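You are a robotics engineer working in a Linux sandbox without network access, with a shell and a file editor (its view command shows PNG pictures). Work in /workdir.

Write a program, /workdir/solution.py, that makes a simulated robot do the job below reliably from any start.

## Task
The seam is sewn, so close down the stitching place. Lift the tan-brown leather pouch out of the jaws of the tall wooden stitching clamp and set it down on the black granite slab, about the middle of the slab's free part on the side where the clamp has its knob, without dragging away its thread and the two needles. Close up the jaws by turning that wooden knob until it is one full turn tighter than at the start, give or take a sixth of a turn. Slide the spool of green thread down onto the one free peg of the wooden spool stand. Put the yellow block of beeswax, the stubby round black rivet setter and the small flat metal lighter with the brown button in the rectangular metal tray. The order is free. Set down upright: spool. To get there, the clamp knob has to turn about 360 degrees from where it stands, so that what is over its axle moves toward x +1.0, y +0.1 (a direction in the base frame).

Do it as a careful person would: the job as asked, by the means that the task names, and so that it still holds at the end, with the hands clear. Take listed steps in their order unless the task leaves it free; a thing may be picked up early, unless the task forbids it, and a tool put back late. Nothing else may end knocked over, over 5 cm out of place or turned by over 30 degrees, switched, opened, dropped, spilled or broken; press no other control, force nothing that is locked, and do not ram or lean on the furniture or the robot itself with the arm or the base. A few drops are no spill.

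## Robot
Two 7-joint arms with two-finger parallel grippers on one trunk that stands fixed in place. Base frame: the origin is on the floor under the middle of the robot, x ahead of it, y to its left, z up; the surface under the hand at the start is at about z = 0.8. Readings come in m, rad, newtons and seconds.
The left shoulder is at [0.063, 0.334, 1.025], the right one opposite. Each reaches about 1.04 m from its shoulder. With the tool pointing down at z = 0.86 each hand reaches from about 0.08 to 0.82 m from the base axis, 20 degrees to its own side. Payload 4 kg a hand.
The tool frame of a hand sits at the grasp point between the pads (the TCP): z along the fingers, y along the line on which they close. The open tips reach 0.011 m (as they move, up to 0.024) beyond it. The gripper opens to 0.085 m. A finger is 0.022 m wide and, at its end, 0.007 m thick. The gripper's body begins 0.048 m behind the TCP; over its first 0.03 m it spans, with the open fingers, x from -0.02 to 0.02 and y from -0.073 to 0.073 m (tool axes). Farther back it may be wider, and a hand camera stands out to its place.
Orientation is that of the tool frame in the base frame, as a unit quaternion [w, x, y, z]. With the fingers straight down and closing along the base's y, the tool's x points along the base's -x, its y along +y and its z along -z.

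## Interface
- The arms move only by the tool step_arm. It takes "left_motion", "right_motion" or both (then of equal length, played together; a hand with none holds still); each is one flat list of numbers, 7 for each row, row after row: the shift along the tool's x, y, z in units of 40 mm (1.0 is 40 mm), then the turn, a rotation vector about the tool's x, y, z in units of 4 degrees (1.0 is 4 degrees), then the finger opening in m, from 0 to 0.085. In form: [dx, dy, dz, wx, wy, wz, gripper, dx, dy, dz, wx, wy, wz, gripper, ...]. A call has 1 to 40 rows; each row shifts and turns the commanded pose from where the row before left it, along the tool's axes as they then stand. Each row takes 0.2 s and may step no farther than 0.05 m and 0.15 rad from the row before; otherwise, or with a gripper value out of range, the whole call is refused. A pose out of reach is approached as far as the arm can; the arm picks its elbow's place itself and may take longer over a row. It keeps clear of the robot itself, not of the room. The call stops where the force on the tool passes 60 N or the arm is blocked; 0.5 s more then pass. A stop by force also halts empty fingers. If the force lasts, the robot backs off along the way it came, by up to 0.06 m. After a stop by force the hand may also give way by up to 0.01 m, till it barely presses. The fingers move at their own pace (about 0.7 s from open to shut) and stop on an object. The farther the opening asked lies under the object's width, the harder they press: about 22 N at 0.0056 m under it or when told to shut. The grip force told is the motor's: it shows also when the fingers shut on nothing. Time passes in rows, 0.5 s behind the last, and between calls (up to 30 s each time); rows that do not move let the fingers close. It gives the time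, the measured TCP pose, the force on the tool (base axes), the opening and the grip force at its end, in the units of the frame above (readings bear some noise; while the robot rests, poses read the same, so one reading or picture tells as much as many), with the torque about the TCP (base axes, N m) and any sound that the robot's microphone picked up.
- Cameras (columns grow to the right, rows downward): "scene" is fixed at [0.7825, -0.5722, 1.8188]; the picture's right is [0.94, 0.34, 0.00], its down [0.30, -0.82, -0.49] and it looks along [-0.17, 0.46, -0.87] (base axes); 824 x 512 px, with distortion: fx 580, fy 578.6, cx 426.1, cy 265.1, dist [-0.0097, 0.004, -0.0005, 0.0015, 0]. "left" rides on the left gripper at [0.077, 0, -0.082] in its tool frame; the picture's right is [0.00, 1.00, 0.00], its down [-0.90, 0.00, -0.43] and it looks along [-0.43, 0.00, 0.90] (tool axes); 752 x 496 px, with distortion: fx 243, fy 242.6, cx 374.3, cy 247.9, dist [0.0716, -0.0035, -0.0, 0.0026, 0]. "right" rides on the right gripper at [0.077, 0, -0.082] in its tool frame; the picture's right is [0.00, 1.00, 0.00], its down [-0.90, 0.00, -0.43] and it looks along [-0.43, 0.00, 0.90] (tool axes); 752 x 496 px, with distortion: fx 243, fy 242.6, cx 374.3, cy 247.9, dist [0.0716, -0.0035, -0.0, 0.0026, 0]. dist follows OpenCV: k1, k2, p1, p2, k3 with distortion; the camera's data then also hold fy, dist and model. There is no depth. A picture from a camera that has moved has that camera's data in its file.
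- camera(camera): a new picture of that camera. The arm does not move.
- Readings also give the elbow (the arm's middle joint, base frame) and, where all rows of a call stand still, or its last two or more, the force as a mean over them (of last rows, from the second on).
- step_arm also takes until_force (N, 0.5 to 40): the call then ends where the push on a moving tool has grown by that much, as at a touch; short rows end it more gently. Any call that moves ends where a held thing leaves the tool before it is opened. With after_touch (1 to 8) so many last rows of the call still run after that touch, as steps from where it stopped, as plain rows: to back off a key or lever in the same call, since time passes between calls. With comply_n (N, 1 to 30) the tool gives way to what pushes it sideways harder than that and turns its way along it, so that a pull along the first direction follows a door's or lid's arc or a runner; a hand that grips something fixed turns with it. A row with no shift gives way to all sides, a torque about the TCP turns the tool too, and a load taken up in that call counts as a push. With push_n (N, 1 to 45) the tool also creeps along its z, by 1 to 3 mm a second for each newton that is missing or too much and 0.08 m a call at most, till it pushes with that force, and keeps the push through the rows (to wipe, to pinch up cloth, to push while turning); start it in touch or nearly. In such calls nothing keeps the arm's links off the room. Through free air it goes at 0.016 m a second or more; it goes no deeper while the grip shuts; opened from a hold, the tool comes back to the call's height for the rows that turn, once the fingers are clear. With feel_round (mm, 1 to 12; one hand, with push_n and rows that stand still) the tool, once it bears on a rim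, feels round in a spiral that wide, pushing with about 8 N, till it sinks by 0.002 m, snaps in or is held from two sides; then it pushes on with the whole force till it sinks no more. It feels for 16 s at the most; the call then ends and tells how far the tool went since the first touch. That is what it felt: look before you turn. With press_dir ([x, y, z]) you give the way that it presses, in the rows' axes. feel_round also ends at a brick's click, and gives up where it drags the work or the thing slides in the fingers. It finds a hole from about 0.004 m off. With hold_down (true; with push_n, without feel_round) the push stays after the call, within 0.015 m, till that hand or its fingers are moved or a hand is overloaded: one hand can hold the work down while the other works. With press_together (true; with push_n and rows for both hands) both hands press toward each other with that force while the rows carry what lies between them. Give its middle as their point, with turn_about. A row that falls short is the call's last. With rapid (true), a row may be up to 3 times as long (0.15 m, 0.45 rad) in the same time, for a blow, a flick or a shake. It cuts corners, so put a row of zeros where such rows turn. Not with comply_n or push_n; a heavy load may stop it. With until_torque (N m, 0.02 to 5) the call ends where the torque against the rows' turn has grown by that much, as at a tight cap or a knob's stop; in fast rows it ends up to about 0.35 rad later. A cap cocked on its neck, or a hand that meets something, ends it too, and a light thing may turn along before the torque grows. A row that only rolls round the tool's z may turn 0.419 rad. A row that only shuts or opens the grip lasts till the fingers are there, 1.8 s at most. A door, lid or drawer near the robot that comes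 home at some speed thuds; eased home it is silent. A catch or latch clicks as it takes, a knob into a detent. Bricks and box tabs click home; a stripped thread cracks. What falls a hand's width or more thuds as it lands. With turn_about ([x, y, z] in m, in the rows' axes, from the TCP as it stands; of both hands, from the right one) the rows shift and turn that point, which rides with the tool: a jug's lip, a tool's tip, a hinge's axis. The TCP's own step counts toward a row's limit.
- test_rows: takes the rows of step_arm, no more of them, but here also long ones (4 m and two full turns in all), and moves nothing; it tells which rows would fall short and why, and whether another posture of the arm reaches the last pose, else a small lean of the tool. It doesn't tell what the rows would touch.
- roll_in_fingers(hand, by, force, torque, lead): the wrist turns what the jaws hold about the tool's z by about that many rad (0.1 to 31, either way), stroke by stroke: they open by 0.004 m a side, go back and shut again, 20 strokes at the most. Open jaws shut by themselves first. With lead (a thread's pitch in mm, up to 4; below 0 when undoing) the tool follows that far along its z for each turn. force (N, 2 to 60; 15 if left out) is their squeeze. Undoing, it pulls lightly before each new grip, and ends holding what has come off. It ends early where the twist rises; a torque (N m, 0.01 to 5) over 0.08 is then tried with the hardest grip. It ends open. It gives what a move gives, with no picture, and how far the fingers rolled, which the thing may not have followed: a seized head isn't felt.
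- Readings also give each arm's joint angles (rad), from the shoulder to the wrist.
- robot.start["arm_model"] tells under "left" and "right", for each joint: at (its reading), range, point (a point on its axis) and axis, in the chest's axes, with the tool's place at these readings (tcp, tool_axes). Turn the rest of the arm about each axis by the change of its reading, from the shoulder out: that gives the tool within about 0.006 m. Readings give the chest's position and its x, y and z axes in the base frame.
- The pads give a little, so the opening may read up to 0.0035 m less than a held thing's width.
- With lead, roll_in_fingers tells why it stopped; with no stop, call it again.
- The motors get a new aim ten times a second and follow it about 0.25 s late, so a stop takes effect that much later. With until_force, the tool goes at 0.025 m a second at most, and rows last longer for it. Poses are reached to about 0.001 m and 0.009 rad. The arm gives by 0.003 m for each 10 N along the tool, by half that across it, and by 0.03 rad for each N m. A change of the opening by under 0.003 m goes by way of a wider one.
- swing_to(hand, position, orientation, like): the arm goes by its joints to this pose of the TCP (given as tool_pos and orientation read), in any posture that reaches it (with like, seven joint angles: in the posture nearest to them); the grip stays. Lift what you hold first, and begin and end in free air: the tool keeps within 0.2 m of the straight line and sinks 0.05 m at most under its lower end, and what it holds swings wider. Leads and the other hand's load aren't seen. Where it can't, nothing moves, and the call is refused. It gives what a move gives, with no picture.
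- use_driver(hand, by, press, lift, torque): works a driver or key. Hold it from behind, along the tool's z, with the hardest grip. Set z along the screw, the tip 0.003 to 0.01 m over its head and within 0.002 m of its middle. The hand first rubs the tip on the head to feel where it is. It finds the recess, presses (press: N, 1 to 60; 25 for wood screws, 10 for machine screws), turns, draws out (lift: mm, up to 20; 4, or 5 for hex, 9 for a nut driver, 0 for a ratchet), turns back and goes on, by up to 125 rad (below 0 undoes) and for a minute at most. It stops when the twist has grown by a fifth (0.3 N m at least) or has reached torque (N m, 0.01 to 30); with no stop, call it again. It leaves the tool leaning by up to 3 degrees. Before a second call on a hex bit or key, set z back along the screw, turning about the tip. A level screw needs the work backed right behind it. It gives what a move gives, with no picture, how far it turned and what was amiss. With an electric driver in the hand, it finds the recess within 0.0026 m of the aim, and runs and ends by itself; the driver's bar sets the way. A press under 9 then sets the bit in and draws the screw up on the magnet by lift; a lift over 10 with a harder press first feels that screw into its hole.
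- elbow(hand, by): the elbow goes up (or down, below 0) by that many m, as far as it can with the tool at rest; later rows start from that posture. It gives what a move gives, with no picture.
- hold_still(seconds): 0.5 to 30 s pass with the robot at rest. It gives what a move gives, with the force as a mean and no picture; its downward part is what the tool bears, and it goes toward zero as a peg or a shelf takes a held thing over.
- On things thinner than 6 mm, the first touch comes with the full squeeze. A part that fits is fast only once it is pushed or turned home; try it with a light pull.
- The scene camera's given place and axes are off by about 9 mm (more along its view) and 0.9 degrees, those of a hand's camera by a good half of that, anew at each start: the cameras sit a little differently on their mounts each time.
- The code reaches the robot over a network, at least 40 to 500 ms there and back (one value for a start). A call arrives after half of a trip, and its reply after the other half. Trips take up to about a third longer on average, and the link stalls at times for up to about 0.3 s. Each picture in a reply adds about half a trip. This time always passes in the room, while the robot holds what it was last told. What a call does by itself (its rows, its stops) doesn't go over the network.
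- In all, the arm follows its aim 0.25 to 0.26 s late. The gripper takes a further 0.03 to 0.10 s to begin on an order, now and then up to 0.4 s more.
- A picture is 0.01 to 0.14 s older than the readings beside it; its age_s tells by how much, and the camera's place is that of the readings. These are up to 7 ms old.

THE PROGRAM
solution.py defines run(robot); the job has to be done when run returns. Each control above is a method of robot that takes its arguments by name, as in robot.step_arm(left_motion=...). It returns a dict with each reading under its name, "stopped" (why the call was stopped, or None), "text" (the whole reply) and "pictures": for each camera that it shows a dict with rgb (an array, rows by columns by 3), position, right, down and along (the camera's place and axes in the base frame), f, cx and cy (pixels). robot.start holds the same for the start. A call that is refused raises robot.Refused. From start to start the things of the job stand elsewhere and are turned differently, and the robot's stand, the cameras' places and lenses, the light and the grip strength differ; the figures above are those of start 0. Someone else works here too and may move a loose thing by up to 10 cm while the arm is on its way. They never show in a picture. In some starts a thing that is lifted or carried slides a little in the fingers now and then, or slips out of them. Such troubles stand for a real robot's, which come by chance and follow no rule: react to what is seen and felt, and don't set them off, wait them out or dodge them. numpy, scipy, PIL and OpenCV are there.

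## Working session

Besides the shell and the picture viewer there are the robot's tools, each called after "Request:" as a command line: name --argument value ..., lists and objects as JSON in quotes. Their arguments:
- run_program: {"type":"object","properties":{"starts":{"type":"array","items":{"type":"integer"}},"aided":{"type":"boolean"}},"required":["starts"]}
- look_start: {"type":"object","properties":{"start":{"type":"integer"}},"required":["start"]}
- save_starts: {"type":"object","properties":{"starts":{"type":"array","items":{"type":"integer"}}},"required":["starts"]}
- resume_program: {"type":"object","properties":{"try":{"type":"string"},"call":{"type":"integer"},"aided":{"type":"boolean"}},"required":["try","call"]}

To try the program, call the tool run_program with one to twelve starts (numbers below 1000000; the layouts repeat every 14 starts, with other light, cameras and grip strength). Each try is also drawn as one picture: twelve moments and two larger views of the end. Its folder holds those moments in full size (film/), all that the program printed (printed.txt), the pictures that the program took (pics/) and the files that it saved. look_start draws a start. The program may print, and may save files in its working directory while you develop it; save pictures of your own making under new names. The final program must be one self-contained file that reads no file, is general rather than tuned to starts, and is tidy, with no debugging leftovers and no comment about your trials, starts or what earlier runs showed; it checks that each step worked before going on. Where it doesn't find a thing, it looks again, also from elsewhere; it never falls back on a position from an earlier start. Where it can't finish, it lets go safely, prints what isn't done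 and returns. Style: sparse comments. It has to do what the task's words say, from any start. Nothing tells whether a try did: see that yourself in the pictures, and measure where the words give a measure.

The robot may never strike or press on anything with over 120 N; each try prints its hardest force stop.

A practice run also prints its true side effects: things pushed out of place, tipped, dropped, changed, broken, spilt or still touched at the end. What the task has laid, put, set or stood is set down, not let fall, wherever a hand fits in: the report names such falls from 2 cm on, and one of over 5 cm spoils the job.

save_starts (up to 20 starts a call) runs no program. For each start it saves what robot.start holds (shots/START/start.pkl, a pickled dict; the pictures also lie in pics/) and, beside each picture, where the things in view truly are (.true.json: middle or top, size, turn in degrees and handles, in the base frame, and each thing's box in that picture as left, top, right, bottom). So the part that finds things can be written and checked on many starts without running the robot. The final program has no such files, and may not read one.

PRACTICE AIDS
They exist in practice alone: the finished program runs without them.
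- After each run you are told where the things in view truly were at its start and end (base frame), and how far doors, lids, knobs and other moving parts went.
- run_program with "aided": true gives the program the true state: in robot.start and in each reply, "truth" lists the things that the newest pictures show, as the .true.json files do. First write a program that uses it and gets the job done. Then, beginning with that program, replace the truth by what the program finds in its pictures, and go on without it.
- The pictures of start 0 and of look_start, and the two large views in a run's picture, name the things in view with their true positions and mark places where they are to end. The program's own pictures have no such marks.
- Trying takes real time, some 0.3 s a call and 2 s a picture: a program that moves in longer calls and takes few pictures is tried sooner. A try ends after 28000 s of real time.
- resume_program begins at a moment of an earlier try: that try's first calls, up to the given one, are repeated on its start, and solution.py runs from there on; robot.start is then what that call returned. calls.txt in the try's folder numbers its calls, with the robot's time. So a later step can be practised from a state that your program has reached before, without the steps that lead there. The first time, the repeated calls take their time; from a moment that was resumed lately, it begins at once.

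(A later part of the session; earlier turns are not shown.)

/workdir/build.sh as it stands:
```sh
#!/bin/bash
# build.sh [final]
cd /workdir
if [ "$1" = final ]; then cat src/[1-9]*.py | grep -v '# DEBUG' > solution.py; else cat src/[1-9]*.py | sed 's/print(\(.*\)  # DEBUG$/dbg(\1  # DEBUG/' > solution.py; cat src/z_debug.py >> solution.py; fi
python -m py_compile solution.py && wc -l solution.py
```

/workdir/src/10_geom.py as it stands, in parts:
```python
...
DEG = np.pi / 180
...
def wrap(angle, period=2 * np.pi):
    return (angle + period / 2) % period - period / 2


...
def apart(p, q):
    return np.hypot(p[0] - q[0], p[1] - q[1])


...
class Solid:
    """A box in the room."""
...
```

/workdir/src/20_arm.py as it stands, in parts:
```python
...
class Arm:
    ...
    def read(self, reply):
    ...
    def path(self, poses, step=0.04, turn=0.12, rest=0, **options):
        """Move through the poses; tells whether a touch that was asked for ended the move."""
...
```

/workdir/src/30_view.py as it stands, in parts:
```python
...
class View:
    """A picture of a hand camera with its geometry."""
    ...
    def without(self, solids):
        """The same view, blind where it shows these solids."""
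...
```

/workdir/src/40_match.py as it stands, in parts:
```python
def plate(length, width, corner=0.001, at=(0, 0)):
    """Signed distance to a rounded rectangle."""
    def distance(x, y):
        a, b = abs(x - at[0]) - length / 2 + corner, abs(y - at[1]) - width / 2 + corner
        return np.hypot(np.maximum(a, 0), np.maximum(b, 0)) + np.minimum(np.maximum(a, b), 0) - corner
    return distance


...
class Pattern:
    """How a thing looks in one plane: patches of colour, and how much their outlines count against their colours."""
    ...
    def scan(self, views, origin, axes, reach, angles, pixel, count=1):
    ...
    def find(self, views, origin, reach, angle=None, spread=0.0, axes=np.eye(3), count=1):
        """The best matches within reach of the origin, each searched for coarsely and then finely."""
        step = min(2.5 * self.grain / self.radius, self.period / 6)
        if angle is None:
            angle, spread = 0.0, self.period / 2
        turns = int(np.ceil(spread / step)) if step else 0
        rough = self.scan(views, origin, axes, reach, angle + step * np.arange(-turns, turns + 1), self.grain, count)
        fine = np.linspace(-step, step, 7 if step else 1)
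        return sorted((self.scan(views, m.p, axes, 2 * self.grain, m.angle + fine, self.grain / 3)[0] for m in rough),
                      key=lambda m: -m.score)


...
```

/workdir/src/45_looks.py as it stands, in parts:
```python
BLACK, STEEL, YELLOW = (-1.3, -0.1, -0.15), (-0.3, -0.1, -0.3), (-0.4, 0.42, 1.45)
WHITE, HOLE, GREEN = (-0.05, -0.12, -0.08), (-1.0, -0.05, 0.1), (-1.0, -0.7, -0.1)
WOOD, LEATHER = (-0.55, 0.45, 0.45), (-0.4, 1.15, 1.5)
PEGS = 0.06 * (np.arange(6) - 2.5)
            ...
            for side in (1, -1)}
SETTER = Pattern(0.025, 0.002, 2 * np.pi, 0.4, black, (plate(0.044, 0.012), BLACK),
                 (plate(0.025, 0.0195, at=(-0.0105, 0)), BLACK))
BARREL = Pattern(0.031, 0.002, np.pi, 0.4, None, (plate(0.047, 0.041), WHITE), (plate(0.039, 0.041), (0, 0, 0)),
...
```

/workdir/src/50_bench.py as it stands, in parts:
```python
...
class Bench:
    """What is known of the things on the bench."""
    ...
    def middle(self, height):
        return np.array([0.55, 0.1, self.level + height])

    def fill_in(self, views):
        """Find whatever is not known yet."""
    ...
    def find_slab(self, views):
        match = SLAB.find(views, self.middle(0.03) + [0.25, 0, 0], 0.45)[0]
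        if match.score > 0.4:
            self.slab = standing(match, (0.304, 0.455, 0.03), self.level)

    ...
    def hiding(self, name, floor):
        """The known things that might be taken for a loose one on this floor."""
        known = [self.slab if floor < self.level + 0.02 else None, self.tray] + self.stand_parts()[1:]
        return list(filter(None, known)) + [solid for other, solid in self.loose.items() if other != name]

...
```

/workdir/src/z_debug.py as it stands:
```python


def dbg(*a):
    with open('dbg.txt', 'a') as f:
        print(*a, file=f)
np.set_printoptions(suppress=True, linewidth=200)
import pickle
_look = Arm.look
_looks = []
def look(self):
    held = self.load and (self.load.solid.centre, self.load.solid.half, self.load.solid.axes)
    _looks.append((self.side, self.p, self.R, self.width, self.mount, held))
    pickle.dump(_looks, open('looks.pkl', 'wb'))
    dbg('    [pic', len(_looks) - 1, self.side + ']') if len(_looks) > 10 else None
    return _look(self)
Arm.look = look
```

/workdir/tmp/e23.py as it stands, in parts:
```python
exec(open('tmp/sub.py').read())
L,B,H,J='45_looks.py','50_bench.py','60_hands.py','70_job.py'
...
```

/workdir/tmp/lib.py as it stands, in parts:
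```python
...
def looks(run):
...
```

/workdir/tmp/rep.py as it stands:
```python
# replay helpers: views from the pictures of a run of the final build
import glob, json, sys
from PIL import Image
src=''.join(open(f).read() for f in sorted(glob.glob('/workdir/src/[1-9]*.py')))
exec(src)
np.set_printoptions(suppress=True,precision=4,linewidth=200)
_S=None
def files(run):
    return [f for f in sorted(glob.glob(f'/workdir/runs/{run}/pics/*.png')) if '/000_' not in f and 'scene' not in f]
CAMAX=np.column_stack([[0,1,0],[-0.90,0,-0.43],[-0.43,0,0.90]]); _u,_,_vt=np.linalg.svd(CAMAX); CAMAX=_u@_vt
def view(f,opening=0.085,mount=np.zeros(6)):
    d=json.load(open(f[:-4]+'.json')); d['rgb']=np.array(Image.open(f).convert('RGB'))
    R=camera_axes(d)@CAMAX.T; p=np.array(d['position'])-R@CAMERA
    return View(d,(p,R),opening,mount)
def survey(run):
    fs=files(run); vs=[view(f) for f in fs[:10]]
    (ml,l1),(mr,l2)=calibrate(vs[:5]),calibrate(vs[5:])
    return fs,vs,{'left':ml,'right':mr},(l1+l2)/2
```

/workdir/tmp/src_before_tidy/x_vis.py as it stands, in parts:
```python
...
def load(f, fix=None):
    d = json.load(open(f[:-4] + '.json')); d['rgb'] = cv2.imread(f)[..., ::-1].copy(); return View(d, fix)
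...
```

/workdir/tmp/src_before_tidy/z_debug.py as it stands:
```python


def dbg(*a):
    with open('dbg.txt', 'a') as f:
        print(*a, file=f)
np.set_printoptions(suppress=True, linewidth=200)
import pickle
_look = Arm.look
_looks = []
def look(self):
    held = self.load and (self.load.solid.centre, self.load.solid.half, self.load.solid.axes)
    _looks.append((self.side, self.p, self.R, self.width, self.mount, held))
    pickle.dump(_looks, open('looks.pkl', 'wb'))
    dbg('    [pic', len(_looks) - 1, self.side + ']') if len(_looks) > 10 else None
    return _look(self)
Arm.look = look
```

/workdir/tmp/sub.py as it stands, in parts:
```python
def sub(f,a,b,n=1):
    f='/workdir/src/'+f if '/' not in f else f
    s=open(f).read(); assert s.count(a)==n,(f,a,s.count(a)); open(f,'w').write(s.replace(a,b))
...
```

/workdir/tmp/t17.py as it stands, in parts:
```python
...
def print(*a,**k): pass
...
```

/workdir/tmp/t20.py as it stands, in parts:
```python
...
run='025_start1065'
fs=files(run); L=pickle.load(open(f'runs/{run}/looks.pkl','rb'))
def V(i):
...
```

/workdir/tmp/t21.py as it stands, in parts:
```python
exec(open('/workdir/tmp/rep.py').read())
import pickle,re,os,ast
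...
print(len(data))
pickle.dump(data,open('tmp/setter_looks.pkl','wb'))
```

View /workdir/tmp/a.png

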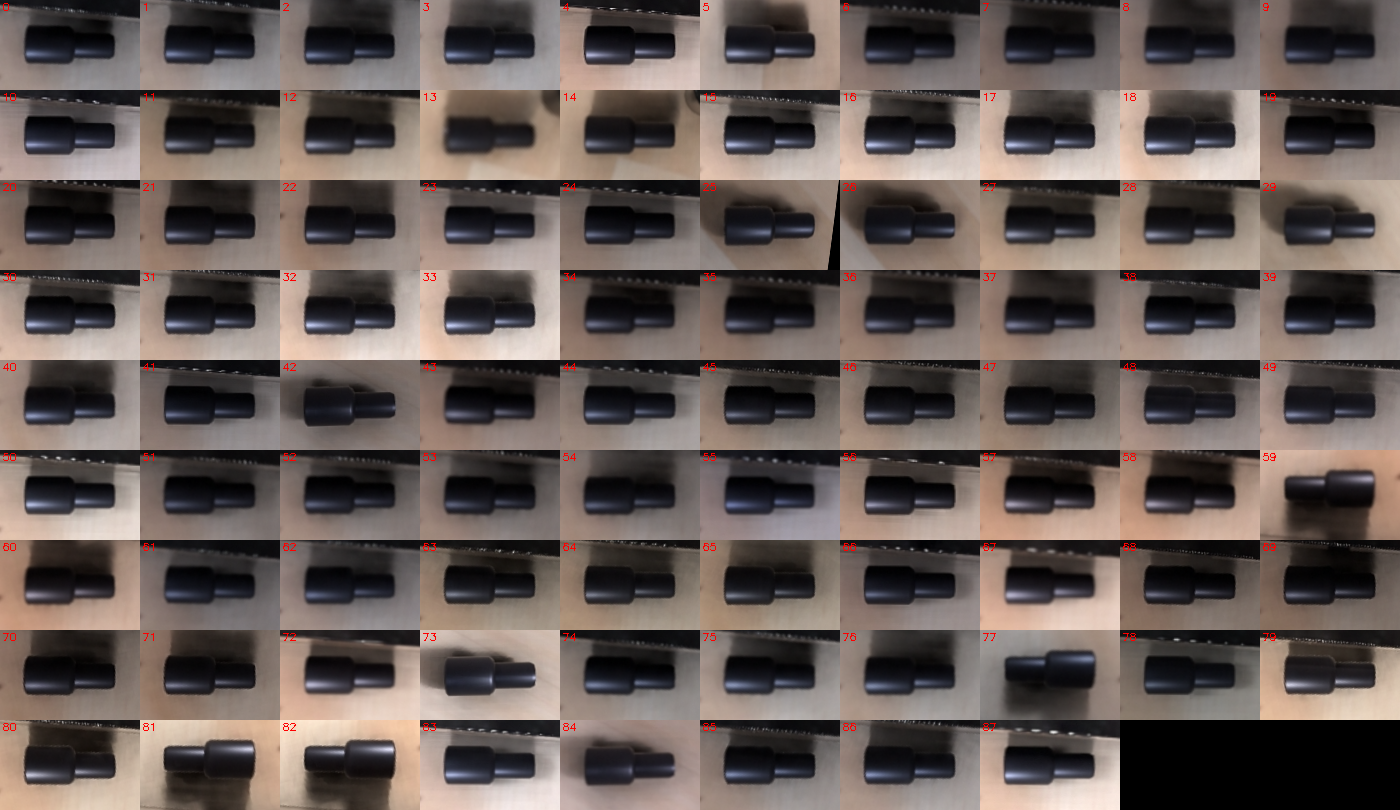

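```bash
cd /workdir; cat > tmp/t23.py <<'EOF'
exec(open('/workdir/tmp/rep.py').read())
import pickle
data=pickle.load(open('tmp/setter_looks.pkl','rb'))
def V(f,L):
    side,p,R,w,mount=L
    d=json.load(open(f[:-4]+'.json')); d['rgb']=np.array(Image.open(f).convert('RGB'))
    return View(d,(p,R),w,mount)
slab=Solid(np.array([0.87,0.179,0.815]),(0.304,0.455,0.03),np.eye(3))
S=[]
for k,(run,i,f,L,m) in enumerate(data):
    v=V(f,L); o=np.array(m[1]); a=m[2]*DEG
    if k in (59,77,81,82): a+=np.pi; o=o+[0.001,-0.0033,0]
    S.append((v,o,a,run))
sl={}
for run in {s[3] for s in S}:
    L=pickle.load(open(f'runs/{run}/looks.pkl','rb')); fs=files(run)
    mounts={l[0]:l[4] for l in L[10:]}
    vs=[V(fs[i],L[i][:4]+(mounts[L[i][0]],)) for i in range(10)]
    b=Bench(); b.level=0.8; b.find_slab(vs); sl[run]=b.slab,vs
pickle.dump({k:v[0] .__dict__ for k,v in sl.items()},open('tmp/slabs.pkl','wb'))
M=[s[0].without([sl[s[3]][0]]) for s in S]
for tone,ol in [(BLACK,0.4),((-1.3,-0.15,-0.45),0.4),((-1.3,-0.25,-0.7),0.4),((-1.0,-0.2,-0.6),0.4),((-1.3,-0.3,-1.0),0.4),((-1.3,-0.25,-0.7),0.6),((-1.3,-0.15,-0.45),0.6)]:
    P=Pattern(0.025,0.002,2*np.pi,ol,black,(plate(0.044,0.012),tone),(plate(0.025,0.0195,at=(-0.0105,0)),tone))
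    r=[]
    for (v,o,a,run),mv in zip(S,M):
        good=P.find([mv],o,0.008,a,0.0)[0]; bad=P.find([mv],o,0.008,a+np.pi,0.0)[0]
        full=P.find([mv],o+[0.0007,0.0005,0],0.012)[0]
        r.append((good.score,good.score-bad.score,abs(wrap(full.angle-a))>1,apart(good.p,o)))
    r=np.array(r)
    print(tone,ol,'score',np.percentile(r[:,0],[0,10,50]).round(3),'margin',np.percentile(r[:,1],[0,10,50]).round(3),'flips',r[:,2].sum(),'shift',np.percentile(r[:,3],[50,100]).round(4),flush=True)
EOF
time python tmp/t23.py
```

```text
Traceback (most recent call last):
  File "/workdir/tmp/t23.py", line 18, in <module>
    vs=[V(fs[i],L[i][:4]+(mounts[L[i][0]],)) for i in range(10)]
                          ~~~~~~^^^^^^^^^
KeyError: 'right'

real	0m8.451s
user	0m7.630s
sys	0m0.946s
```

```bash
cd /workdir; sed -i 's/(mounts\[L\[i\]\[0\]\],)/(mounts.get(L[i][0],np.zeros(6)),)/' tmp/t23.py; time python tmp/t23.py
```

```text
(-1.3, -0.1, -0.15) 0.4 score [0.653 0.695 0.753] margin [-0.009  0.049  0.099] flips 12.0 shift [0.0001 0.0003]
(-1.3, -0.15, -0.45) 0.4 score [0.686 0.723 0.775] margin [0.018 0.071 0.123] flips 4.0 shift [0.0001 0.0003]
(-1.3, -0.25, -0.7) 0.4 score [0.696 0.726 0.773] margin [0.049 0.086 0.141] flips 3.0 shift [0.0001 0.0003]
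(-1.0, -0.2, -0.6) 0.4 score [0.701 0.733 0.775] margin [0.055 0.091 0.145] flips 0.0 shift [0.0001 0.0003]
(-1.3, -0.3, -1.0) 0.4 score [0.687 0.715 0.754] margin [0.063 0.096 0.149] flips 0.0 shift [0.0001 0.0003]
(-1.3, -0.25, -0.7) 0.6 score [0.723 0.749 0.788] margin [0.059 0.096 0.15 ] flips 1.0 shift [0.0001 0.0003]
(-1.3, -0.15, -0.45) 0.6 score [0.723 0.748 0.791] margin [0.038 0.083 0.139] flips 3.0 shift [0.0001 0.0003]
real	8m30.345s
user	8m24.369s
sys	0m6.407s
```

```bash
cd /workdir; cat tmp/sub.py; cat tmp/t17.py; python - <<'EOF'
exec(open('tmp/sub.py').read())
sub('src/40_match.py','''        fine = np.linspace(-step, step, 7 if step else 1)
        return sorted((self.scan(views, m.p, axes, 2 * self.grain, m.angle + fine, self.grain / 3)[0] for m in rough),
                      key=lambda m: -m.score)
''','''        fine, ends = np.linspace(-step, step, 7 if step else 1), (0, np.pi) if spread >= np.pi else (0,)
        return ranked(ranked(self.scan(views, m.p, axes, 2 * self.grain, m.angle + end + fine, self.grain / 3)[0]
                             for end in ends)[0] for m in rough)


def ranked(matches):
    return sorted(matches, key=lambda match: -match.score)
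''')
sub('src/45_looks.py','''WOOD, LEATHER = (-0.55, 0.45, 0.45), (-0.4, 1.15, 1.5)''','''WOOD, LEATHER, BLUED = (-0.55, 0.45, 0.45), (-0.4, 1.15, 1.5), (-1.1, -0.22, -0.65)''')
sub('src/45_looks.py','''black, (plate(0.044, 0.012), BLACK),
                 (plate(0.025, 0.0195, at=(-0.0105, 0)), BLACK))''','''black, (plate(0.044, 0.012), BLUED),
                 (plate(0.025, 0.0195, at=(-0.0105, 0)), BLUED))''')
EOF
grep -n "BLUED\|ranked" src/*.py
```

```text
def sub(f,a,b,n=1):
    f='/workdir/src/'+f if '/' not in f else f
    s=open(f).read(); assert s.count(a)==n,(f,a,s.count(a)); open(f,'w').write(s.replace(a,b))
def cut(f,a,b,new):
    f='/workdir/src/'+f
    s=open(f).read(); i=s.index(a); j=s.index(b,i+1) if b else len(s); open(f,'w').write(s[:i]+new+s[j:])
exec(open('tmp/rep.py').read())
import os,pickle
cv2.setNumThreads(1)
_p=print
def print(*a,**k): pass
runs=[os.path.basename(d) for d in sorted(glob.glob('runs/0*')) if os.path.basename(d)[:3] in sys.argv[2].split(',')]
k=int(sys.argv[1])
for r in runs[k::2]:
    fs,vs,M,level=survey(r)
    b=Bench(); b.level=level; b.fill_in(vs)
    s=f"{r[9:]:7s} lv {level:.4f} slab {SLAB.find(vs,b.slab.centre+UP*0.015,0.01,b.slab.yaw)[0].score:.2f}"
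    s+=f" foot {FOOT.find([v.without([b.slab]) for v in vs],at_height(b.foot().centre,level+0.017),0.006,b.clamp.yaw)[0].score:.2f}"
    s+=f" board {BOARD.find(vs,b.stand.centre+UP*0.007,0.006,b.stand.yaw)[0].score:.2f} tray {TRAY.find(vs,b.tray.centre+UP*0.015,0.006,b.tray.yaw)[0].score:.2f}"
    for P in (FLANGE,PEGGED):
        sc=[P.find(vs,b.peg(i)+UP*0.047,0.004)[0].score for i in range(6)]; e=sc.pop(b.free_peg)
        s+=f" fl {min(sc):.2f}/{e:.2f}"
    for n in ("setter", "lighter", "wax", "spool"):
        ok=b.find_loose(n,vs)
        s+=f" {n[:3]} "+(f"{b.rests[n].pattern.find([v.without(b.hiding(n,level)) for v in vs],at_height(b.loose[n].centre,level+b.rests[n].plane),0.003,b.loose[n].yaw)[0].score:.2f}" if ok else 'MISS')
    _p(s,flush=True)
src/40_match.py:108:        return ranked(ranked(self.scan(views, m.p, axes, 2 * self.grain, m.angle + end + fine, self.grain / 3)[0]
src/40_match.py:112:def ranked(matches):
src/45_looks.py:3:WOOD, LEATHER, BLUED = (-0.55, 0.45, 0.45), (-0.4, 1.15, 1.5), (-1.1, -0.22, -0.65)
src/45_looks.py:56:SETTER = Pattern(0.025, 0.002, 2 * np.pi, 0.4, black, (plate(0.044, 0.012), BLUED),
src/45_looks.py:57:                 (plate(0.025, 0.0195, at=(-0.0105, 0)), BLUED))
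```

```bash
cd /workdir; cat > tmp/t24.py <<'EOF'
exec(open('tmp/rep.py').read())
import os,pickle
cv2.setNumThreads(1)
_p=print
def print(*a,**k): pass
runs=[os.path.basename(d) for d in sorted(glob.glob('runs/0*')) if os.path.basename(d)[:3] in sys.argv[2].split(',')]
k=int(sys.argv[1])
OLD=Pattern(0.025, 0.002, 2 * np.pi, 0.4, black, (plate(0.044, 0.012), BLACK),(plate(0.025, 0.0195, at=(-0.0105, 0)), BLACK))
for r in runs[k::2]:
    fs,vs,M,level=survey(r)
    b=Bench(); b.level=level; b.fill_in(vs)
    masked=[v.without(b.hiding('setter',level)) for v in vs]
    s=r[9:].ljust(7)
    for P in (OLD,SETTER):
        ms=P.find(masked,b.middle(0.01),0.6,count=3)
        s+=' | '+' '.join(f"{m.score:.2f}@{m.p[0]:.3f},{m.p[1]:.3f},{m.angle/DEG:.0f}" for m in ms[:2])
    _p(s,flush=True)
EOF
(python tmp/t24.py 0 015,019,025 > tmp/o0.txt 2>&1 &  python tmp/t24.py 1 015,019,025 > tmp/o1.txt 2>&1; wait); cat tmp/o0.txt tmp/o1.txt
```

```text
Still running in the background as job /tmp/bash_jobs.1000/3d56b2560415 (pid 9888).
```

```bash
cd /workdir; cat tmp/o0.txt tmp/o1.txt; cat tmp/ev.py; python tmp/ev.py 025
```

```text
140000  | 0.64@0.854,-0.212,4 0.55@0.205,-0.428,91 | 0.63@0.854,-0.212,4 0.48@0.204,-0.428,91
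140002  | 0.74@0.706,-0.164,5 0.43@0.324,-0.066,-159 | 0.74@0.706,-0.164,5 0.45@0.002,0.447,6
140005  | 0.75@0.706,0.038,5 0.43@0.336,-0.102,241 | 0.74@0.706,0.038,5 0.44@0.336,-0.102,241
140007  | 0.73@0.755,0.087,5 0.55@0.455,0.169,-130 | 0.72@0.755,0.087,5 0.52@0.455,0.169,-130
140009  | 0.76@0.755,-0.013,5 0.53@0.281,-0.069,-75 | 0.74@0.755,-0.013,5 0.50@0.281,-0.069,-76
140012  | 0.74@0.706,-0.162,4 0.49@0.520,-0.102,65 | 0.71@0.706,-0.162,4 0.50@0.520,-0.102,64
280000  | 0.70@0.858,-0.212,4 0.52@0.756,0.684,182 | 0.68@0.858,-0.212,5 0.48@0.636,-0.244,12
280002  | 0.73@0.706,-0.163,4 0.42@0.167,0.383,-83 | 0.71@0.706,-0.163,4 0.44@0.001,0.447,6
280004  | 0.72@0.705,0.137,3 0.45@0.515,-0.456,-156 | 0.71@0.705,0.137,4 0.44@0.383,0.290,20
280006  | 0.74@0.755,0.086,4 0.48@0.464,-0.141,21 | 0.74@0.756,0.086,4 0.46@0.464,-0.141,21
280008  | 0.73@0.706,0.037,4 0.50@0.618,-0.039,-53 | 0.71@0.706,0.037,4 0.47@0.618,-0.039,-53
280011  | 0.76@0.706,0.138,4 0.49@0.528,0.131,-13 | 0.73@0.707,0.138,5 0.49@0.528,0.131,-14
1000    | 0.71@0.756,0.087,5 0.52@0.205,0.431,-87 | 0.70@0.756,0.087,5 0.46@0.205,0.431,-87
1012    | 0.75@0.706,0.137,4 0.49@0.383,0.290,19 | 0.74@0.706,0.137,4 0.48@0.383,0.290,19
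1037    | 0.71@0.806,-0.062,4 0.49@0.209,-0.431,84 | 0.69@0.806,-0.062,4 0.45@0.355,-0.097,160
1045    | 0.74@0.757,-0.012,4 0.49@0.208,-0.429,91 | 0.72@0.757,-0.012,4 0.46@0.280,-0.068,100
1065    | 0.63@0.805,-0.063,5 0.47@0.357,-0.091,137 | 0.61@0.805,-0.063,5 0.44@0.002,-0.446,-6
1085    | 0.69@0.756,0.086,4 0.56@0.455,0.168,-130 | 0.69@0.756,0.086,5 0.53@0.455,0.168,-130
140001  | 0.65@0.805,-0.064,3 0.46@0.207,-0.433,86 | 0.64@0.805,-0.064,3 0.43@0.357,-0.093,137
140003  | 0.69@0.755,-0.214,3 0.51@0.205,-0.432,90 | 0.67@0.755,-0.214,3 0.46@0.205,-0.432,90
140006  | 0.76@0.756,0.087,4 0.52@0.464,-0.139,22 | 0.75@0.756,0.087,4 0.50@0.464,-0.139,22
140008  | 0.75@0.705,0.037,5 0.55@0.617,-0.040,-51 | 0.74@0.705,0.037,5 0.51@0.617,-0.040,-51
140011  | 0.71@0.705,0.138,5 0.45@0.528,0.132,-13 | 0.70@0.705,0.138,5 0.45@0.527,0.131,-13
140013  | 0.71@0.756,-0.012,3 0.56@0.484,-0.056,-74 | 0.69@0.756,-0.012,3 0.53@0.484,-0.056,-74
280001  | 0.64@0.805,-0.063,4 0.52@-0.050,0.353,4 | 0.63@0.805,-0.063,4 0.49@-0.050,0.353,4
280003  | 0.69@0.757,-0.212,2 0.50@0.658,0.684,-176 | 0.67@0.757,-0.212,2 0.49@0.479,-0.027,82
280005  | 0.78@0.705,0.037,5 0.45@0.054,-0.329,-85 | 0.77@0.705,0.037,5 0.44@0.335,-0.103,240
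280007  | 0.71@0.754,0.088,3 0.54@0.454,0.170,-130 | 0.70@0.754,0.088,4 0.51@0.454,0.170,-130
280010  | 0.74@0.756,0.037,4 0.57@0.371,0.052,-57 | 0.72@0.756,0.037,4 0.54@0.371,0.052,-57
280012  | 0.72@0.704,-0.163,4 0.46@0.519,-0.102,65 | 0.71@0.704,-0.163,4 0.48@0.519,-0.103,65
1004    | 0.74@0.756,0.036,5 0.55@0.372,0.051,-56 | 0.72@0.756,0.036,5 0.52@0.372,0.051,-57
1030    | 0.72@0.705,0.038,4 0.54@0.617,-0.038,-53 | 0.69@0.706,0.038,4 0.49@0.617,-0.038,-53
1038    | 0.68@0.706,-0.162,2 0.41@0.168,0.433,-83 | 0.65@0.707,-0.162,2 0.43@0.003,0.447,6
1062    | 0.73@0.706,-0.163,5 0.50@-0.044,0.354,3 | 0.72@0.706,-0.163,5 0.51@0.520,-0.102,64
1080    | 0.72@0.707,-0.162,4 0.41@0.041,0.329,-82 | 0.71@0.707,-0.162,5 0.42@0.003,0.447,6
280004  | 0.72@0.705,0.138,3 0.46@0.515,-0.456,-158 | 0.71@0.705,0.138,4 0.42@0.383,0.291,19
import glob,re,sys,ast,numpy as np
for f in sorted(glob.glob('runs/*/dbg.txt')):
    if len(sys.argv)>1 and not any(a in f for a in sys.argv[1:]): continue
    first={}; ev=[]; taken=set()
    for l in open(f):
        m=re.match(r'\s+find (\w+) (\[.*\])',l)
        if m:
            try: c=ast.literal_eval(m[2])[0]
            except Exception: continue
            n=m[1]
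            if c[0]<0.5 or n in taken or n=='pouch': continue
            p=np.array(c[1][:2])
            if n in first and np.linalg.norm(p-first[n])>0.02: ev.append(f'{n} moved {np.linalg.norm(p-first[n]):.3f}')
            first[n]=p
        m=re.match(r'\s+take (\w+)',l)
        if m: cur=m[1]
        if l.startswith('  grip'): taken.add(cur)
        if l.startswith('!!'): ev.append(l[3:60].strip())
    print(f.split('/')[1],ev[:6])
025_start1000 []
025_start1004 []
025_start1012 []
025_start1030 []
025_start1037 ["Trouble('the left arm stopped: stopped in row 1 (left han"]
025_start1038 []
025_start1045 []
025_start1062 []
025_start1065 ["Trouble('no hold on the setter')", "Trouble('no hold on the setter')", "Trouble('no hold on the setter')", "Trouble('no hold on the setter')", "Trouble('no hold on the setter')", "Trouble('no hold on the setter')"]
025_start1080 []
025_start1085 []
025_start280004 []
```

```bash
cd /workdir; grep -h "in tray setter" runs/01[345]*/dbg.txt runs/025*/dbg.txt | awk '{print $4}' | sort | uniq -c | tr '\n' ' '; echo; grep -A3 "pouch down" runs/025_start1080/dbg.txt; echo; sed -n '/## put the spool/,$p' runs/025_start1000/dbg.txt | cut -c1-150; echo; sed -n '/## put the setter/,$p' runs/025_start1045/dbg.txt | cut -c1-150
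```

```text
      1 0.44       1 0.45       1 0.46       3 0.48       2 0.49       1 0.5       2 0.51       3 0.53       1 0.54       2 0.55       2 0.56       3 0.57       1 0.61       2 0.62       1 0.63       1 0.64       1 0.65       1 0.66       2 0.68       1 0.69       2 0.71       1 0.73       1 0.74       4 0.75       2 0.76       3 0.77       1 0.78       2 0.79       4 0.8       1 0.82       1 0.83       1 0.84       1 0.86       1 0.88 
  pouch down [ 0.0018 -0.002   0.0082] 0.0036
    [pic 12 right]
  find pouch [(1.0, [0.8055, -0.0761, 0.8388], -6, 0), (0.35, [0.8659, -0.0822, 0.8388], -5, 0)]
## turn the knob

## put the spool on its peg
    [pic 23 left]
  find spool [(0.72, [0.4539, 0.6716, 0.8478], 0, 0), (0.1, [0.4202, 0.5716, 0.8478], 0, 0)]
  take spool left [0.4539 0.6716 0.8362] [ 0. -0.  0.] 4 0.057
    [pic 24 left]
  again 0.7 [0.0006 0.0006 0.    ] 0
  grip False [-0.0007  0.0001  0.0008] 0.0398 [-0.1  1.1  0.4]
    [pic 25 left]
  stand [0.0003 0.0013 0.    ] [0.3518 0.2502 0.8148] 52
  down True [-0.0003 -0.0004  0.0003] 0.0389 [-0.1  0.1  1.6]
    [pic 26 left]
  seated 0.75 [0.0005 0.0005 0.    ]
## put the wax in the tray
    [pic 27 left]
  find wax [(0.92, [0.59, 0.5525, 0.8138], 12, 0), (0.27, [0.6115, 0.5564, 0.8138], 9, 0)]
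  take wax left [0.59   0.5525 0.8267] [ 0. -0.  0.] -11 0.046
    [pic 28 left]
  again 0.53 [0.0035 0.0011 0.    ] 1
  grip False [ 0.     -0.0002  0.0002] 0.0298 [ 0.  -0.8  0.6]
    [pic 29 left]
  tray 0.74 [-0.0015 -0.0008  0.    ]
  spot [ 0.028  0.012 -0.002] 0.004 90 tray [ 0.3338 -0.0608  0.8158] -57.3
  down True [ 0.0006 -0.0013  0.0002] 0.0298 [-0.4  0.3  1. ]
    [pic 30 left]
  tray 0.76 [ 0.0009 -0.0017  0.    ]
  in tray wax 0.75 [0.028 0.013]
## put the lighter in the tray
    [pic 31 right]
  tray 1.03 [ 0.     -0.0007  0.    ]
  in tray lighter 0.42 [0.053 0.017]
  in tray lighter 0.38 [ 0.04  -0.036]
  in tray lighter 0.36 [-0.042 -0.04 ]
  in tray lighter 0.36 [-0.06 -0.02]
    [pic 32 left]
    [pic 33 left]
    [pic 34 left]
    [pic 35 left]
    [pic 36 left]
    [pic 37 right]
    [pic 38 right]
    [pic 39 right]
    [pic 40 right]
    [pic 41 right]
  find lighter [(0.48, [0.4637, -0.1419, 0.8118], 12, 0), (0.39, [0.2049, 0.4302, 0.8118], -95, 0)]
    [pic 42 right]
  find lighter [(0.61, [0.4633, -0.1427, 0.8118], 14, 0), (0.31, [0.4359, -0.1497, 0.8118], -166, 0)]
    [pic 43 right]
  find lighter [(0.73, [0.4633, -0.1427, 0.8118], 14, 0), (0.38, [0.4361, -0.1497, 0.8118], -166, 0)]
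  take lighter right [ 0.4594 -0.1436  0.8272] [ 0. -0.  0.] -12 0.0305
    [pic 44 right]
  again 0.62 [0.0003 0.0002 0.    ] 1
  grip False [-0.0013  0.0004 -0.0013] 0.0148 [-0.1 -0.2 -0.1]
    [pic 45 right]
  tray 1.03 [-0.      0.0003  0.    ]
  spot [-0.036  0.016 -0.004] 0.0035 90 tray [ 0.3346 -0.0629  0.8158] -57.4
  down True [-0.0007  0.     -0.    ] 0.0148 [ 0.6 -0.3  0.9]
    [pic 46 right]
  tray 1.03 [-0.0002 -0.      0.    ]
  in tray lighter 0.77 [-0.035  0.017]
## put the setter in the tray
    [pic 47 left]
  find setter [(0.78, [0.7566, 0.0869, 0.8108], 6, 0), (0.37, [0.7353, 0.0844, 0.8108], 186, 0)]
  find pouch [(0.34, [0.8185, 0.1519, 0.8398], 75, 0), (0.21, [0.8288, 0.204, 0.8398], 86, 0)]
  roll left 8 [-0.0002  0.0008 -0.0011] [-0.7 -0.3  1.4]
  rolled [ 0.0013 -0.0103 -0.0015] [1.1 0.  3.4]
    [pic 48 left]
  find setter [(0.78, [0.7569, 0.0829, 0.8108], 5, 0), (0.37, [0.7353, 0.0804, 0.8108], 187, 0)]
  find pouch [(0.34, [0.8208, 0.1502, 0.8398], 76, 0), (0.2, [0.8288, 0.204, 0.8398], 86, 0)]
  take setter left [0.7566 0.0859 0.8279] [-22.  -2.   0.] -74 0.051
    [pic 49 left]
  again 0.76 [-0.0011 -0.0006  0.    ] 0
  grip False [-0.     -0.0007 -0.0001] 0.044 [0.5 0.2 0.2]
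    [pic 50 left]
  tray 0.62 [ 0.0014 -0.0005  0.    ]
  spot [-0.008 -0.    -0.001] 0.005 0 tray [ 0.3358 -0.0633  0.8158] -57.6
  down True [-0.0011  0.0013  0.0025] 0.044 [0.4 0.6 0.8]
    [pic 51 left]
  tray 0.76 [0.0003 0.     0.    ]
  in tray setter 0.82 [-0.009  0.   ]
## draw the left hand back
## draw the right hand back

## put the setter in the tray
    [pic 35 right]
  find setter [(0.73, [0.7552, -0.0126, 0.8102], 6, 0), (0.35, [0.7339, -0.0154, 0.8102], 187, 0)]
  find pouch [(0.0, [0.8196, 0.0548, 0.8392], 87, 0), (0.0, [0.7707, 0.0872, 0.8392], -28, 0)]
  roll right 15 [-0.0008 -0.0001 -0.0007] [-0.3 -0.1  1.5]
  rolled [ 0.0007 -0.0095 -0.0005] [-0.8 -0.8  2.9]
    [pic 36 right]
  find setter [(0.73, [0.7562, -0.0165, 0.8102], 6, 0), (0.37, [0.735, -0.019, 0.8102], 187, 0)]
  find pouch [(0.02, [0.8205, 0.0555, 0.8392], -93, 0), (0.01, [0.772, 0.0883, 0.8392], -29, 0)]
  roll right 15 [-0.0004  0.0009 -0.0006] [-1.1  0.2  0. ]
  rolled [ 0.0012 -0.0167 -0.0007] [-0.2 -0.3  3.3]
    [pic 37 right]
  find setter [(0.71, [0.7565, -0.0238, 0.8102], 5, 0), (0.37, [0.7355, -0.0266, 0.8102], -170, 0)]
  find pouch [(0.01, [0.8201, 0.0551, 0.8392], -93, 0), (0.01, [0.7703, 0.0875, 0.8392], -29, 0)]
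  roll right 15 [-0.0001 -0.0001 -0.0006] [-0.3 -0.3  0.6]
  rolled [ 0.0016 -0.0225 -0.0007] [-0.1 -1.3  3. ]
    [pic 38 right]
  find setter [(0.68, [0.7567, -0.0323, 0.8102], -175, 0), (0.35, [0.7366, -0.0369, 0.8102], -176, 0)]
  find pouch [(0.01, [0.7864, 0.0549, 0.8392], 87, 0), (0.0, [0.8483, 0.0807, 0.8392], 0, 0)]
  take setter right [ 0.7598 -0.032   0.8283] [  1. -12.   0.] -20 0.0305
    [pic 39 right]
  again 0.55 [-0.0022 -0.0014  0.    ] -5
  grip False [0.0011 0.0001 0.0004] 0.0192 [ 0.5  0.1 -0.3]
    [pic 40 right]
  tray 0.88 [0.0005 0.002  0.    ]
  spot [-0.01  -0.016 -0.001] 0.0009 0 tray [0.4772 0.     0.8152] -39.0
  down True [0.0002 0.0005 0.    ] 0.0192 [ 0.5 -0.1  0.5]
    [pic 41 right]
  tray 0.92 [-0.0012 -0.0016  0.    ]
  in tray setter 0.71 [-0.01  -0.015]
## draw the left hand back
## draw the right hand back
```

View /workdir/runs/025_start1080/film.png

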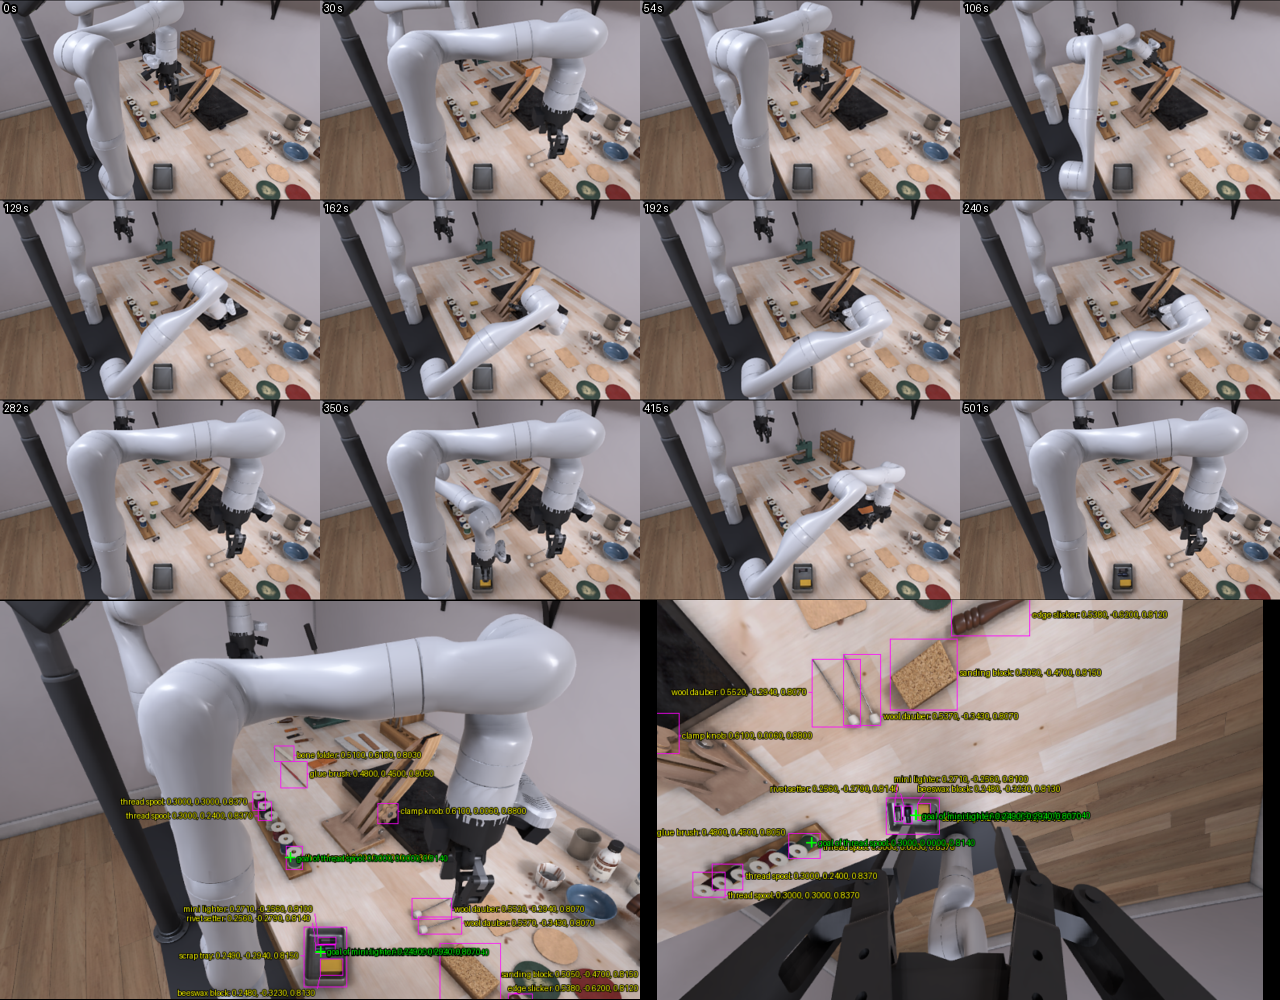

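```bash
cd /workdir; ./build.sh; python -c "import solution" && echo ok
```

```text
1535 solution.py
ok
```

Request:
run_program --starts '[1065,1045,140013]'

```text
start 1065: the program ran to its end; ended at 594 s after 245 calls; force stops 0; side effects: none; picture: runs/026_start1065/film.png
truly, at the start (base frame, m): unstitched key pouch middle [0.855, 0.147, 1.06], turned -87.0 degrees; granite slab east end top [0.91, 0.025, 0.83], turned -90.0 degrees; clamp knob middle [0.71, 0.103, 0.88], turned to 0.0 degrees (shut -660.0, open 1800.0); thread spool middle [0.523, 0.276, 0.823], turned 69.0 degrees; sixth spool peg top [0.4, 0.1, 0.814], turned -90.0 degrees; beeswax block middle [0.646, 0.358, 0.809], turned 131.0 degrees; scrap tray top [0.42, -0.277, 0.804], turned 166.0 degrees; rivet setter middle [0.805, -0.063, 0.81], turned -85.0 degrees; scrap tray middle [0.42, -0.277, 0.815], turned 166.0 degrees; mini lighter middle [0.356, -0.097, 0.806], turned 60.0 degrees; thread spool middle [0.4, 0.16, 0.837], turned -10.0 degrees; thread spool middle [0.4, 0.22, 0.837], turned -30.0 degrees; thread spool middle [0.4, 0.28, 0.837], turned -50.0 degrees; spool stand middle [0.4, 0.25, 0.831], turned -90.0 degrees; lighter button middle [0.338, -0.094, 0.806], slid to -0.0 (shut 0.0, open 0.003); thread spool middle [0.4, 0.34, 0.837], turned -70.0 degrees
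truly, at the end (base frame, m): unstitched key pouch middle [0.905, 0.027, 0.837], turned -25.0 degrees; granite slab east end top [0.91, 0.025, 0.83], turned -90.0 degrees; clamp knob middle [0.71, 0.106, 0.88], turned to -359.0 degrees (shut -660.0, open 1800.0); thread spool middle [0.399, 0.099, 0.837], turned 170.0 degrees; sixth spool peg top [0.4, 0.1, 0.814], turned -90.0 degrees; beeswax block middle [0.449, -0.273, 0.813], turned 76.0 degrees; scrap tray top [0.42, -0.277, 0.804], turned 166.0 degrees; rivet setter middle [0.402, -0.287, 0.814], turned 166.0 degrees; scrap tray middle [0.42, -0.277, 0.815], turned 166.0 degrees; mini lighter middle [0.389, -0.25, 0.81], turned -15.0 degrees; thread spool middle [0.4, 0.4, 0.837], turned -90.0 degrees; thread spool middle [0.4, 0.34, 0.837], turned -70.0 degrees; thread spool middle [0.4, 0.28, 0.837], turned -50.0 degrees; thread spool middle [0.4, 0.22, 0.837], turned -30.0 degrees; glue brush middle [0.58, 0.55, 0.805], turned -86.0 degrees; spool stand middle [0.4, 0.25, 0.831], turned -90.0 degrees
truly, parts that move: clamp knob turns from -660 (shut) to 1800 (open) degrees: 0 at the start, -359 to 0 on the way, -359 at the end; lighter button slides from 0 (shut) to 3 (open) mm: -0 at the start, -0 to -0 on the way, -0 at the end; moving jaw slides from -6 (shut) to 15 (open) mm: 0 at the start, -3 to 0 on the way, -3 at the end; orange pouch flap turns from 0 (shut) to 165 (open) degrees: -0 at the start, -0 to -0 on the way, -0 at the end

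start 1045: the program ran to its end; ended at 590 s after 245 calls; force stops 0; side effects: none; picture: runs/026_start1045/film.png
truly, at the start (base frame, m): unstitched key pouch middle [0.805, 0.197, 1.06], turned -87.0 degrees; granite slab east end top [0.86, 0.075, 0.83], turned -90.0 degrees; clamp knob middle [0.66, 0.153, 0.88], turned to 0.0 degrees (shut -660.0, open 1800.0); thread spool middle [0.381, 0.584, 0.823], turned -46.0 degrees; sixth spool peg top [0.35, 0.15, 0.814], turned -90.0 degrees; beeswax block middle [0.446, 0.208, 0.809], turned 136.0 degrees; scrap tray top [0.477, 0.0, 0.804], turned 141.0 degrees; rivet setter middle [0.755, -0.013, 0.81], turned -85.0 degrees; scrap tray middle [0.477, 0.0, 0.815], turned 141.0 degrees; mini lighter middle [0.276, -0.07, 0.806], turned -174.0 degrees; thread spool middle [0.35, 0.27, 0.837], turned -30.0 degrees; thread spool middle [0.35, 0.21, 0.837], turned -10.0 degrees; thread spool middle [0.35, 0.33, 0.837], turned -50.0 degrees; thread spool middle [0.35, 0.39, 0.837], turned -70.0 degrees; spool stand middle [0.35, 0.3, 0.831], turned -90.0 degrees; wool dauber middle [0.602, -0.144, 0.807], turned 120.0 degrees
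truly, at the end (base frame, m): unstitched key pouch middle [0.854, 0.077, 0.837], turned 8.0 degrees; granite slab east end top [0.86, 0.075, 0.83], turned -90.0 degrees; clamp knob middle [0.66, 0.156, 0.88], turned to -357.8 degrees (shut -660.0, open 1800.0); thread spool middle [0.352, 0.149, 0.837], turned -31.0 degrees; sixth spool peg top [0.35, 0.15, 0.814], turned -90.0 degrees; beeswax block middle [0.506, -0.01, 0.813], turned -129.0 degrees; scrap tray top [0.477, 0.0, 0.804], turned 141.0 degrees; rivet setter middle [0.46, -0.007, 0.814], turned -39.0 degrees; scrap tray middle [0.477, 0.0, 0.815], turned 141.0 degrees; mini lighter middle [0.46, 0.034, 0.81], turned -38.0 degrees; thread spool middle [0.35, 0.45, 0.837], turned -90.0 degrees; thread spool middle [0.35, 0.39, 0.837], turned -70.0 degrees; thread spool middle [0.35, 0.33, 0.837], turned -50.0 degrees; thread spool middle [0.35, 0.27, 0.837], turned -30.0 degrees; spool stand middle [0.35, 0.3, 0.831], turned -90.0 degrees; glue brush middle [0.53, 0.6, 0.805], turned -86.0 degrees
truly, parts that move: clamp knob turns from -660 (shut) to 1800 (open) degrees: 0 at the start, -357.8 to 0 on the way, -357.8 at the end; moving jaw slides from -6 (shut) to 15 (open) mm: 0 at the start, -3 to 0 on the way, -3 at the end; lighter button slides from 0 (shut) to 3 (open) mm: -0 at the start, -0 to -0 on the way, -0 at the end

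start 140013: the program ran to its end; ended at 505 s after 242 calls; force stops 0; side effects: none; picture: runs/026_start140013/film.png
truly, at the start (base frame, m): unstitched key pouch middle [0.805, 0.197, 1.06], turned -87.0 degrees; granite slab east end top [0.86, 0.075, 0.83], turned -90.0 degrees; clamp knob middle [0.66, 0.153, 0.88], turned to 0.0 degrees (shut -660.0, open 1800.0); thread spool middle [0.386, 0.563, 0.823], turned 177.0 degrees; sixth spool peg top [0.35, 0.15, 0.814], turned -90.0 degrees; beeswax block middle [0.536, 0.329, 0.809], turned -144.0 degrees; scrap tray top [0.36, -0.145, 0.804], turned 118.0 degrees; rivet setter middle [0.755, -0.013, 0.81], turned -85.0 degrees; scrap tray middle [0.36, -0.145, 0.815], turned 118.0 degrees; mini lighter middle [0.486, -0.059, 0.806], turned 12.0 degrees; thread spool middle [0.35, 0.21, 0.837], turned -10.0 degrees; thread spool middle [0.35, 0.27, 0.837], turned -30.0 degrees; lighter button middle [0.476, -0.044, 0.806], slid to -0.0 (shut 0.0, open 0.003); thread spool middle [0.35, 0.33, 0.837], turned -50.0 degrees; spool stand middle [0.35, 0.3, 0.831], turned -90.0 degrees; wool dauber middle [0.602, -0.144, 0.807], turned 120.0 degrees
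truly, at the end (base frame, m): unstitched key pouch middle [0.854, 0.078, 0.837], turned -14.0 degrees; granite slab east end top [0.86, 0.075, 0.83], turned -90.0 degrees; clamp knob middle [0.66, 0.156, 0.88], turned to -359.0 degrees (shut -660.0, open 1800.0); thread spool middle [0.35, 0.149, 0.837], turned -173.0 degrees; sixth spool peg top [0.35, 0.15, 0.814], turned -90.0 degrees; beeswax block middle [0.383, -0.162, 0.813], turned -152.0 degrees; scrap tray top [0.359, -0.142, 0.804], turned 118.0 degrees; rivet setter middle [0.34, -0.14, 0.814], turned 117.0 degrees; scrap tray middle [0.359, -0.142, 0.815], turned 118.0 degrees; mini lighter middle [0.356, -0.103, 0.81], turned 118.0 degrees; thread spool middle [0.35, 0.45, 0.837], turned -90.0 degrees; thread spool middle [0.35, 0.39, 0.837], turned -70.0 degrees; thread spool middle [0.35, 0.33, 0.837], turned -50.0 degrees; thread spool middle [0.35, 0.27, 0.837], turned -30.0 degrees; spool stand middle [0.35, 0.3, 0.831], turned -90.0 degrees; glue brush middle [0.53, 0.6, 0.805], turned -86.0 degrees
truly, parts that move: clamp knob turns from -660 (shut) to 1800 (open) degrees: 0 at the start, -359 to 0.1 on the way, -359 at the end; lighter button slides from 0 (shut) to 3 (open) mm: -0 at the start, -0 to -0 on the way, -0 at the end; moving jaw slides from -6 (shut) to 15 (open) mm: 0 at the start, -3 to 0 on the way, -3 at the end
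```

```bash
cd /workdir; for r in runs/026*; do echo $r; grep "find setter\|roll \|take setter\|in tray setter" $r/dbg.txt | cut -c1-110; done
```

```text
runs/026_start1045
  find setter [(0.71, [0.7558, -0.0131, 0.811], 4, 0), (0.45, [0.2797, -0.0684, 0.811], 101, 0)]
  find setter [(0.77, [0.756, -0.0132, 0.811], 5, 0), (0.36, [0.7345, -0.0156, 0.811], 186, 0)]
  find setter [(0.7, [0.7563, -0.0136, 0.811], 5, 0), (0.35, [0.7353, -0.016, 0.811], 186, 0)]
  roll right 15 [ 0.     -0.0009 -0.0015] [-0.9 -0.6  0.5]
  find setter [(0.76, [0.7556, -0.0166, 0.811], 6, 0), (0.38, [0.7345, -0.0185, 0.811], -174, 0)]
  find setter [(0.76, [0.7551, -0.0173, 0.811], 6, 0), (0.38, [0.7339, -0.0192, 0.811], -175, 0)]
  roll right 15 [-0.      0.     -0.0015] [-0.4 -0.3  1.3]
  find setter [(0.73, [0.7551, -0.0289, 0.811], 4, 0), (0.38, [0.7338, -0.0305, 0.811], -175, 0)]
  take setter right [ 0.7443 -0.0297  0.8291] [  1. -12.   0.] -22 0.0265
  in tray setter 0.73 [-0.009 -0.017]
runs/026_start1065
  find setter [(0.62, [0.8055, -0.0628, 0.8102], 3, 0), (0.45, [0.0025, -0.4463, 0.8102], -6, 0)]
  find setter [(0.78, [0.8049, -0.0632, 0.8102], 5, 0), (0.33, [0.7839, -0.0655, 0.8102], 186, 0)]
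  roll right 22 [ 0.0002  0.0009 -0.0007] [ 0.  -0.8  1. ]
  find setter [(0.74, [0.804, -0.0671, 0.8102], 5, 0), (0.35, [0.7826, -0.0694, 0.8102], 186, 0)]
  roll right 22 [-0.0001 -0.0002 -0.0009] [-1.   0.9  0.6]
  find setter [(0.72, [0.805, -0.0741, 0.8102], 5, 0), (0.36, [0.7837, -0.0768, 0.8102], -171, 0)]
  roll right 22 [ 0.0002 -0.0002 -0.0006] [-0.3 -0.2 -0.4]
  find setter [(0.69, [0.8064, -0.0858, 0.8102], 5, 0), (0.3, [0.7858, -0.0884, 0.8102], -172, 0)]
  take setter right [ 0.7918 -0.0871  0.829 ] [  2. -22.   0.] -16 0.035500000000000004
  in tray setter 0.76 [-0.015 -0.014]
runs/026_start140013
  find setter [(0.7, [0.7563, -0.0115, 0.8102], 4, 0), (0.54, [0.4842, -0.0563, 0.8102], -75, 0)]
  find setter [(0.74, [0.7555, -0.0124, 0.8102], 6, 0), (0.35, [0.7345, -0.0145, 0.8102], -174, 0)]
  roll right 15 [-0.0001  0.0002 -0.0007] [-0.3  0.5  0.1]
  find setter [(0.73, [0.7554, -0.017, 0.8102], 5, 0), (0.36, [0.7343, -0.0189, 0.8102], -175, 0)]
  roll right 15 [ 0.0001 -0.0005 -0.0007] [ 0.  -0.9  1. ]
  find setter [(0.7, [0.7563, -0.0245, 0.8102], 5, 0), (0.36, [0.7353, -0.0272, 0.8102], -171, 0)]
  roll right 15 [-0.0001  0.0004 -0.0006] [-0.1  0.5 -0.4]
  find setter [(0.7, [0.7571, -0.0359, 0.8102], 5, 0), (0.34, [0.7358, -0.0373, 0.8102], 184, 0)]
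  take setter right [ 0.7463 -0.0368  0.8283] [  1. -12.   0.] -20 0.035500000000000004
  in tray setter 0.7 [-0.011 -0.017]
```

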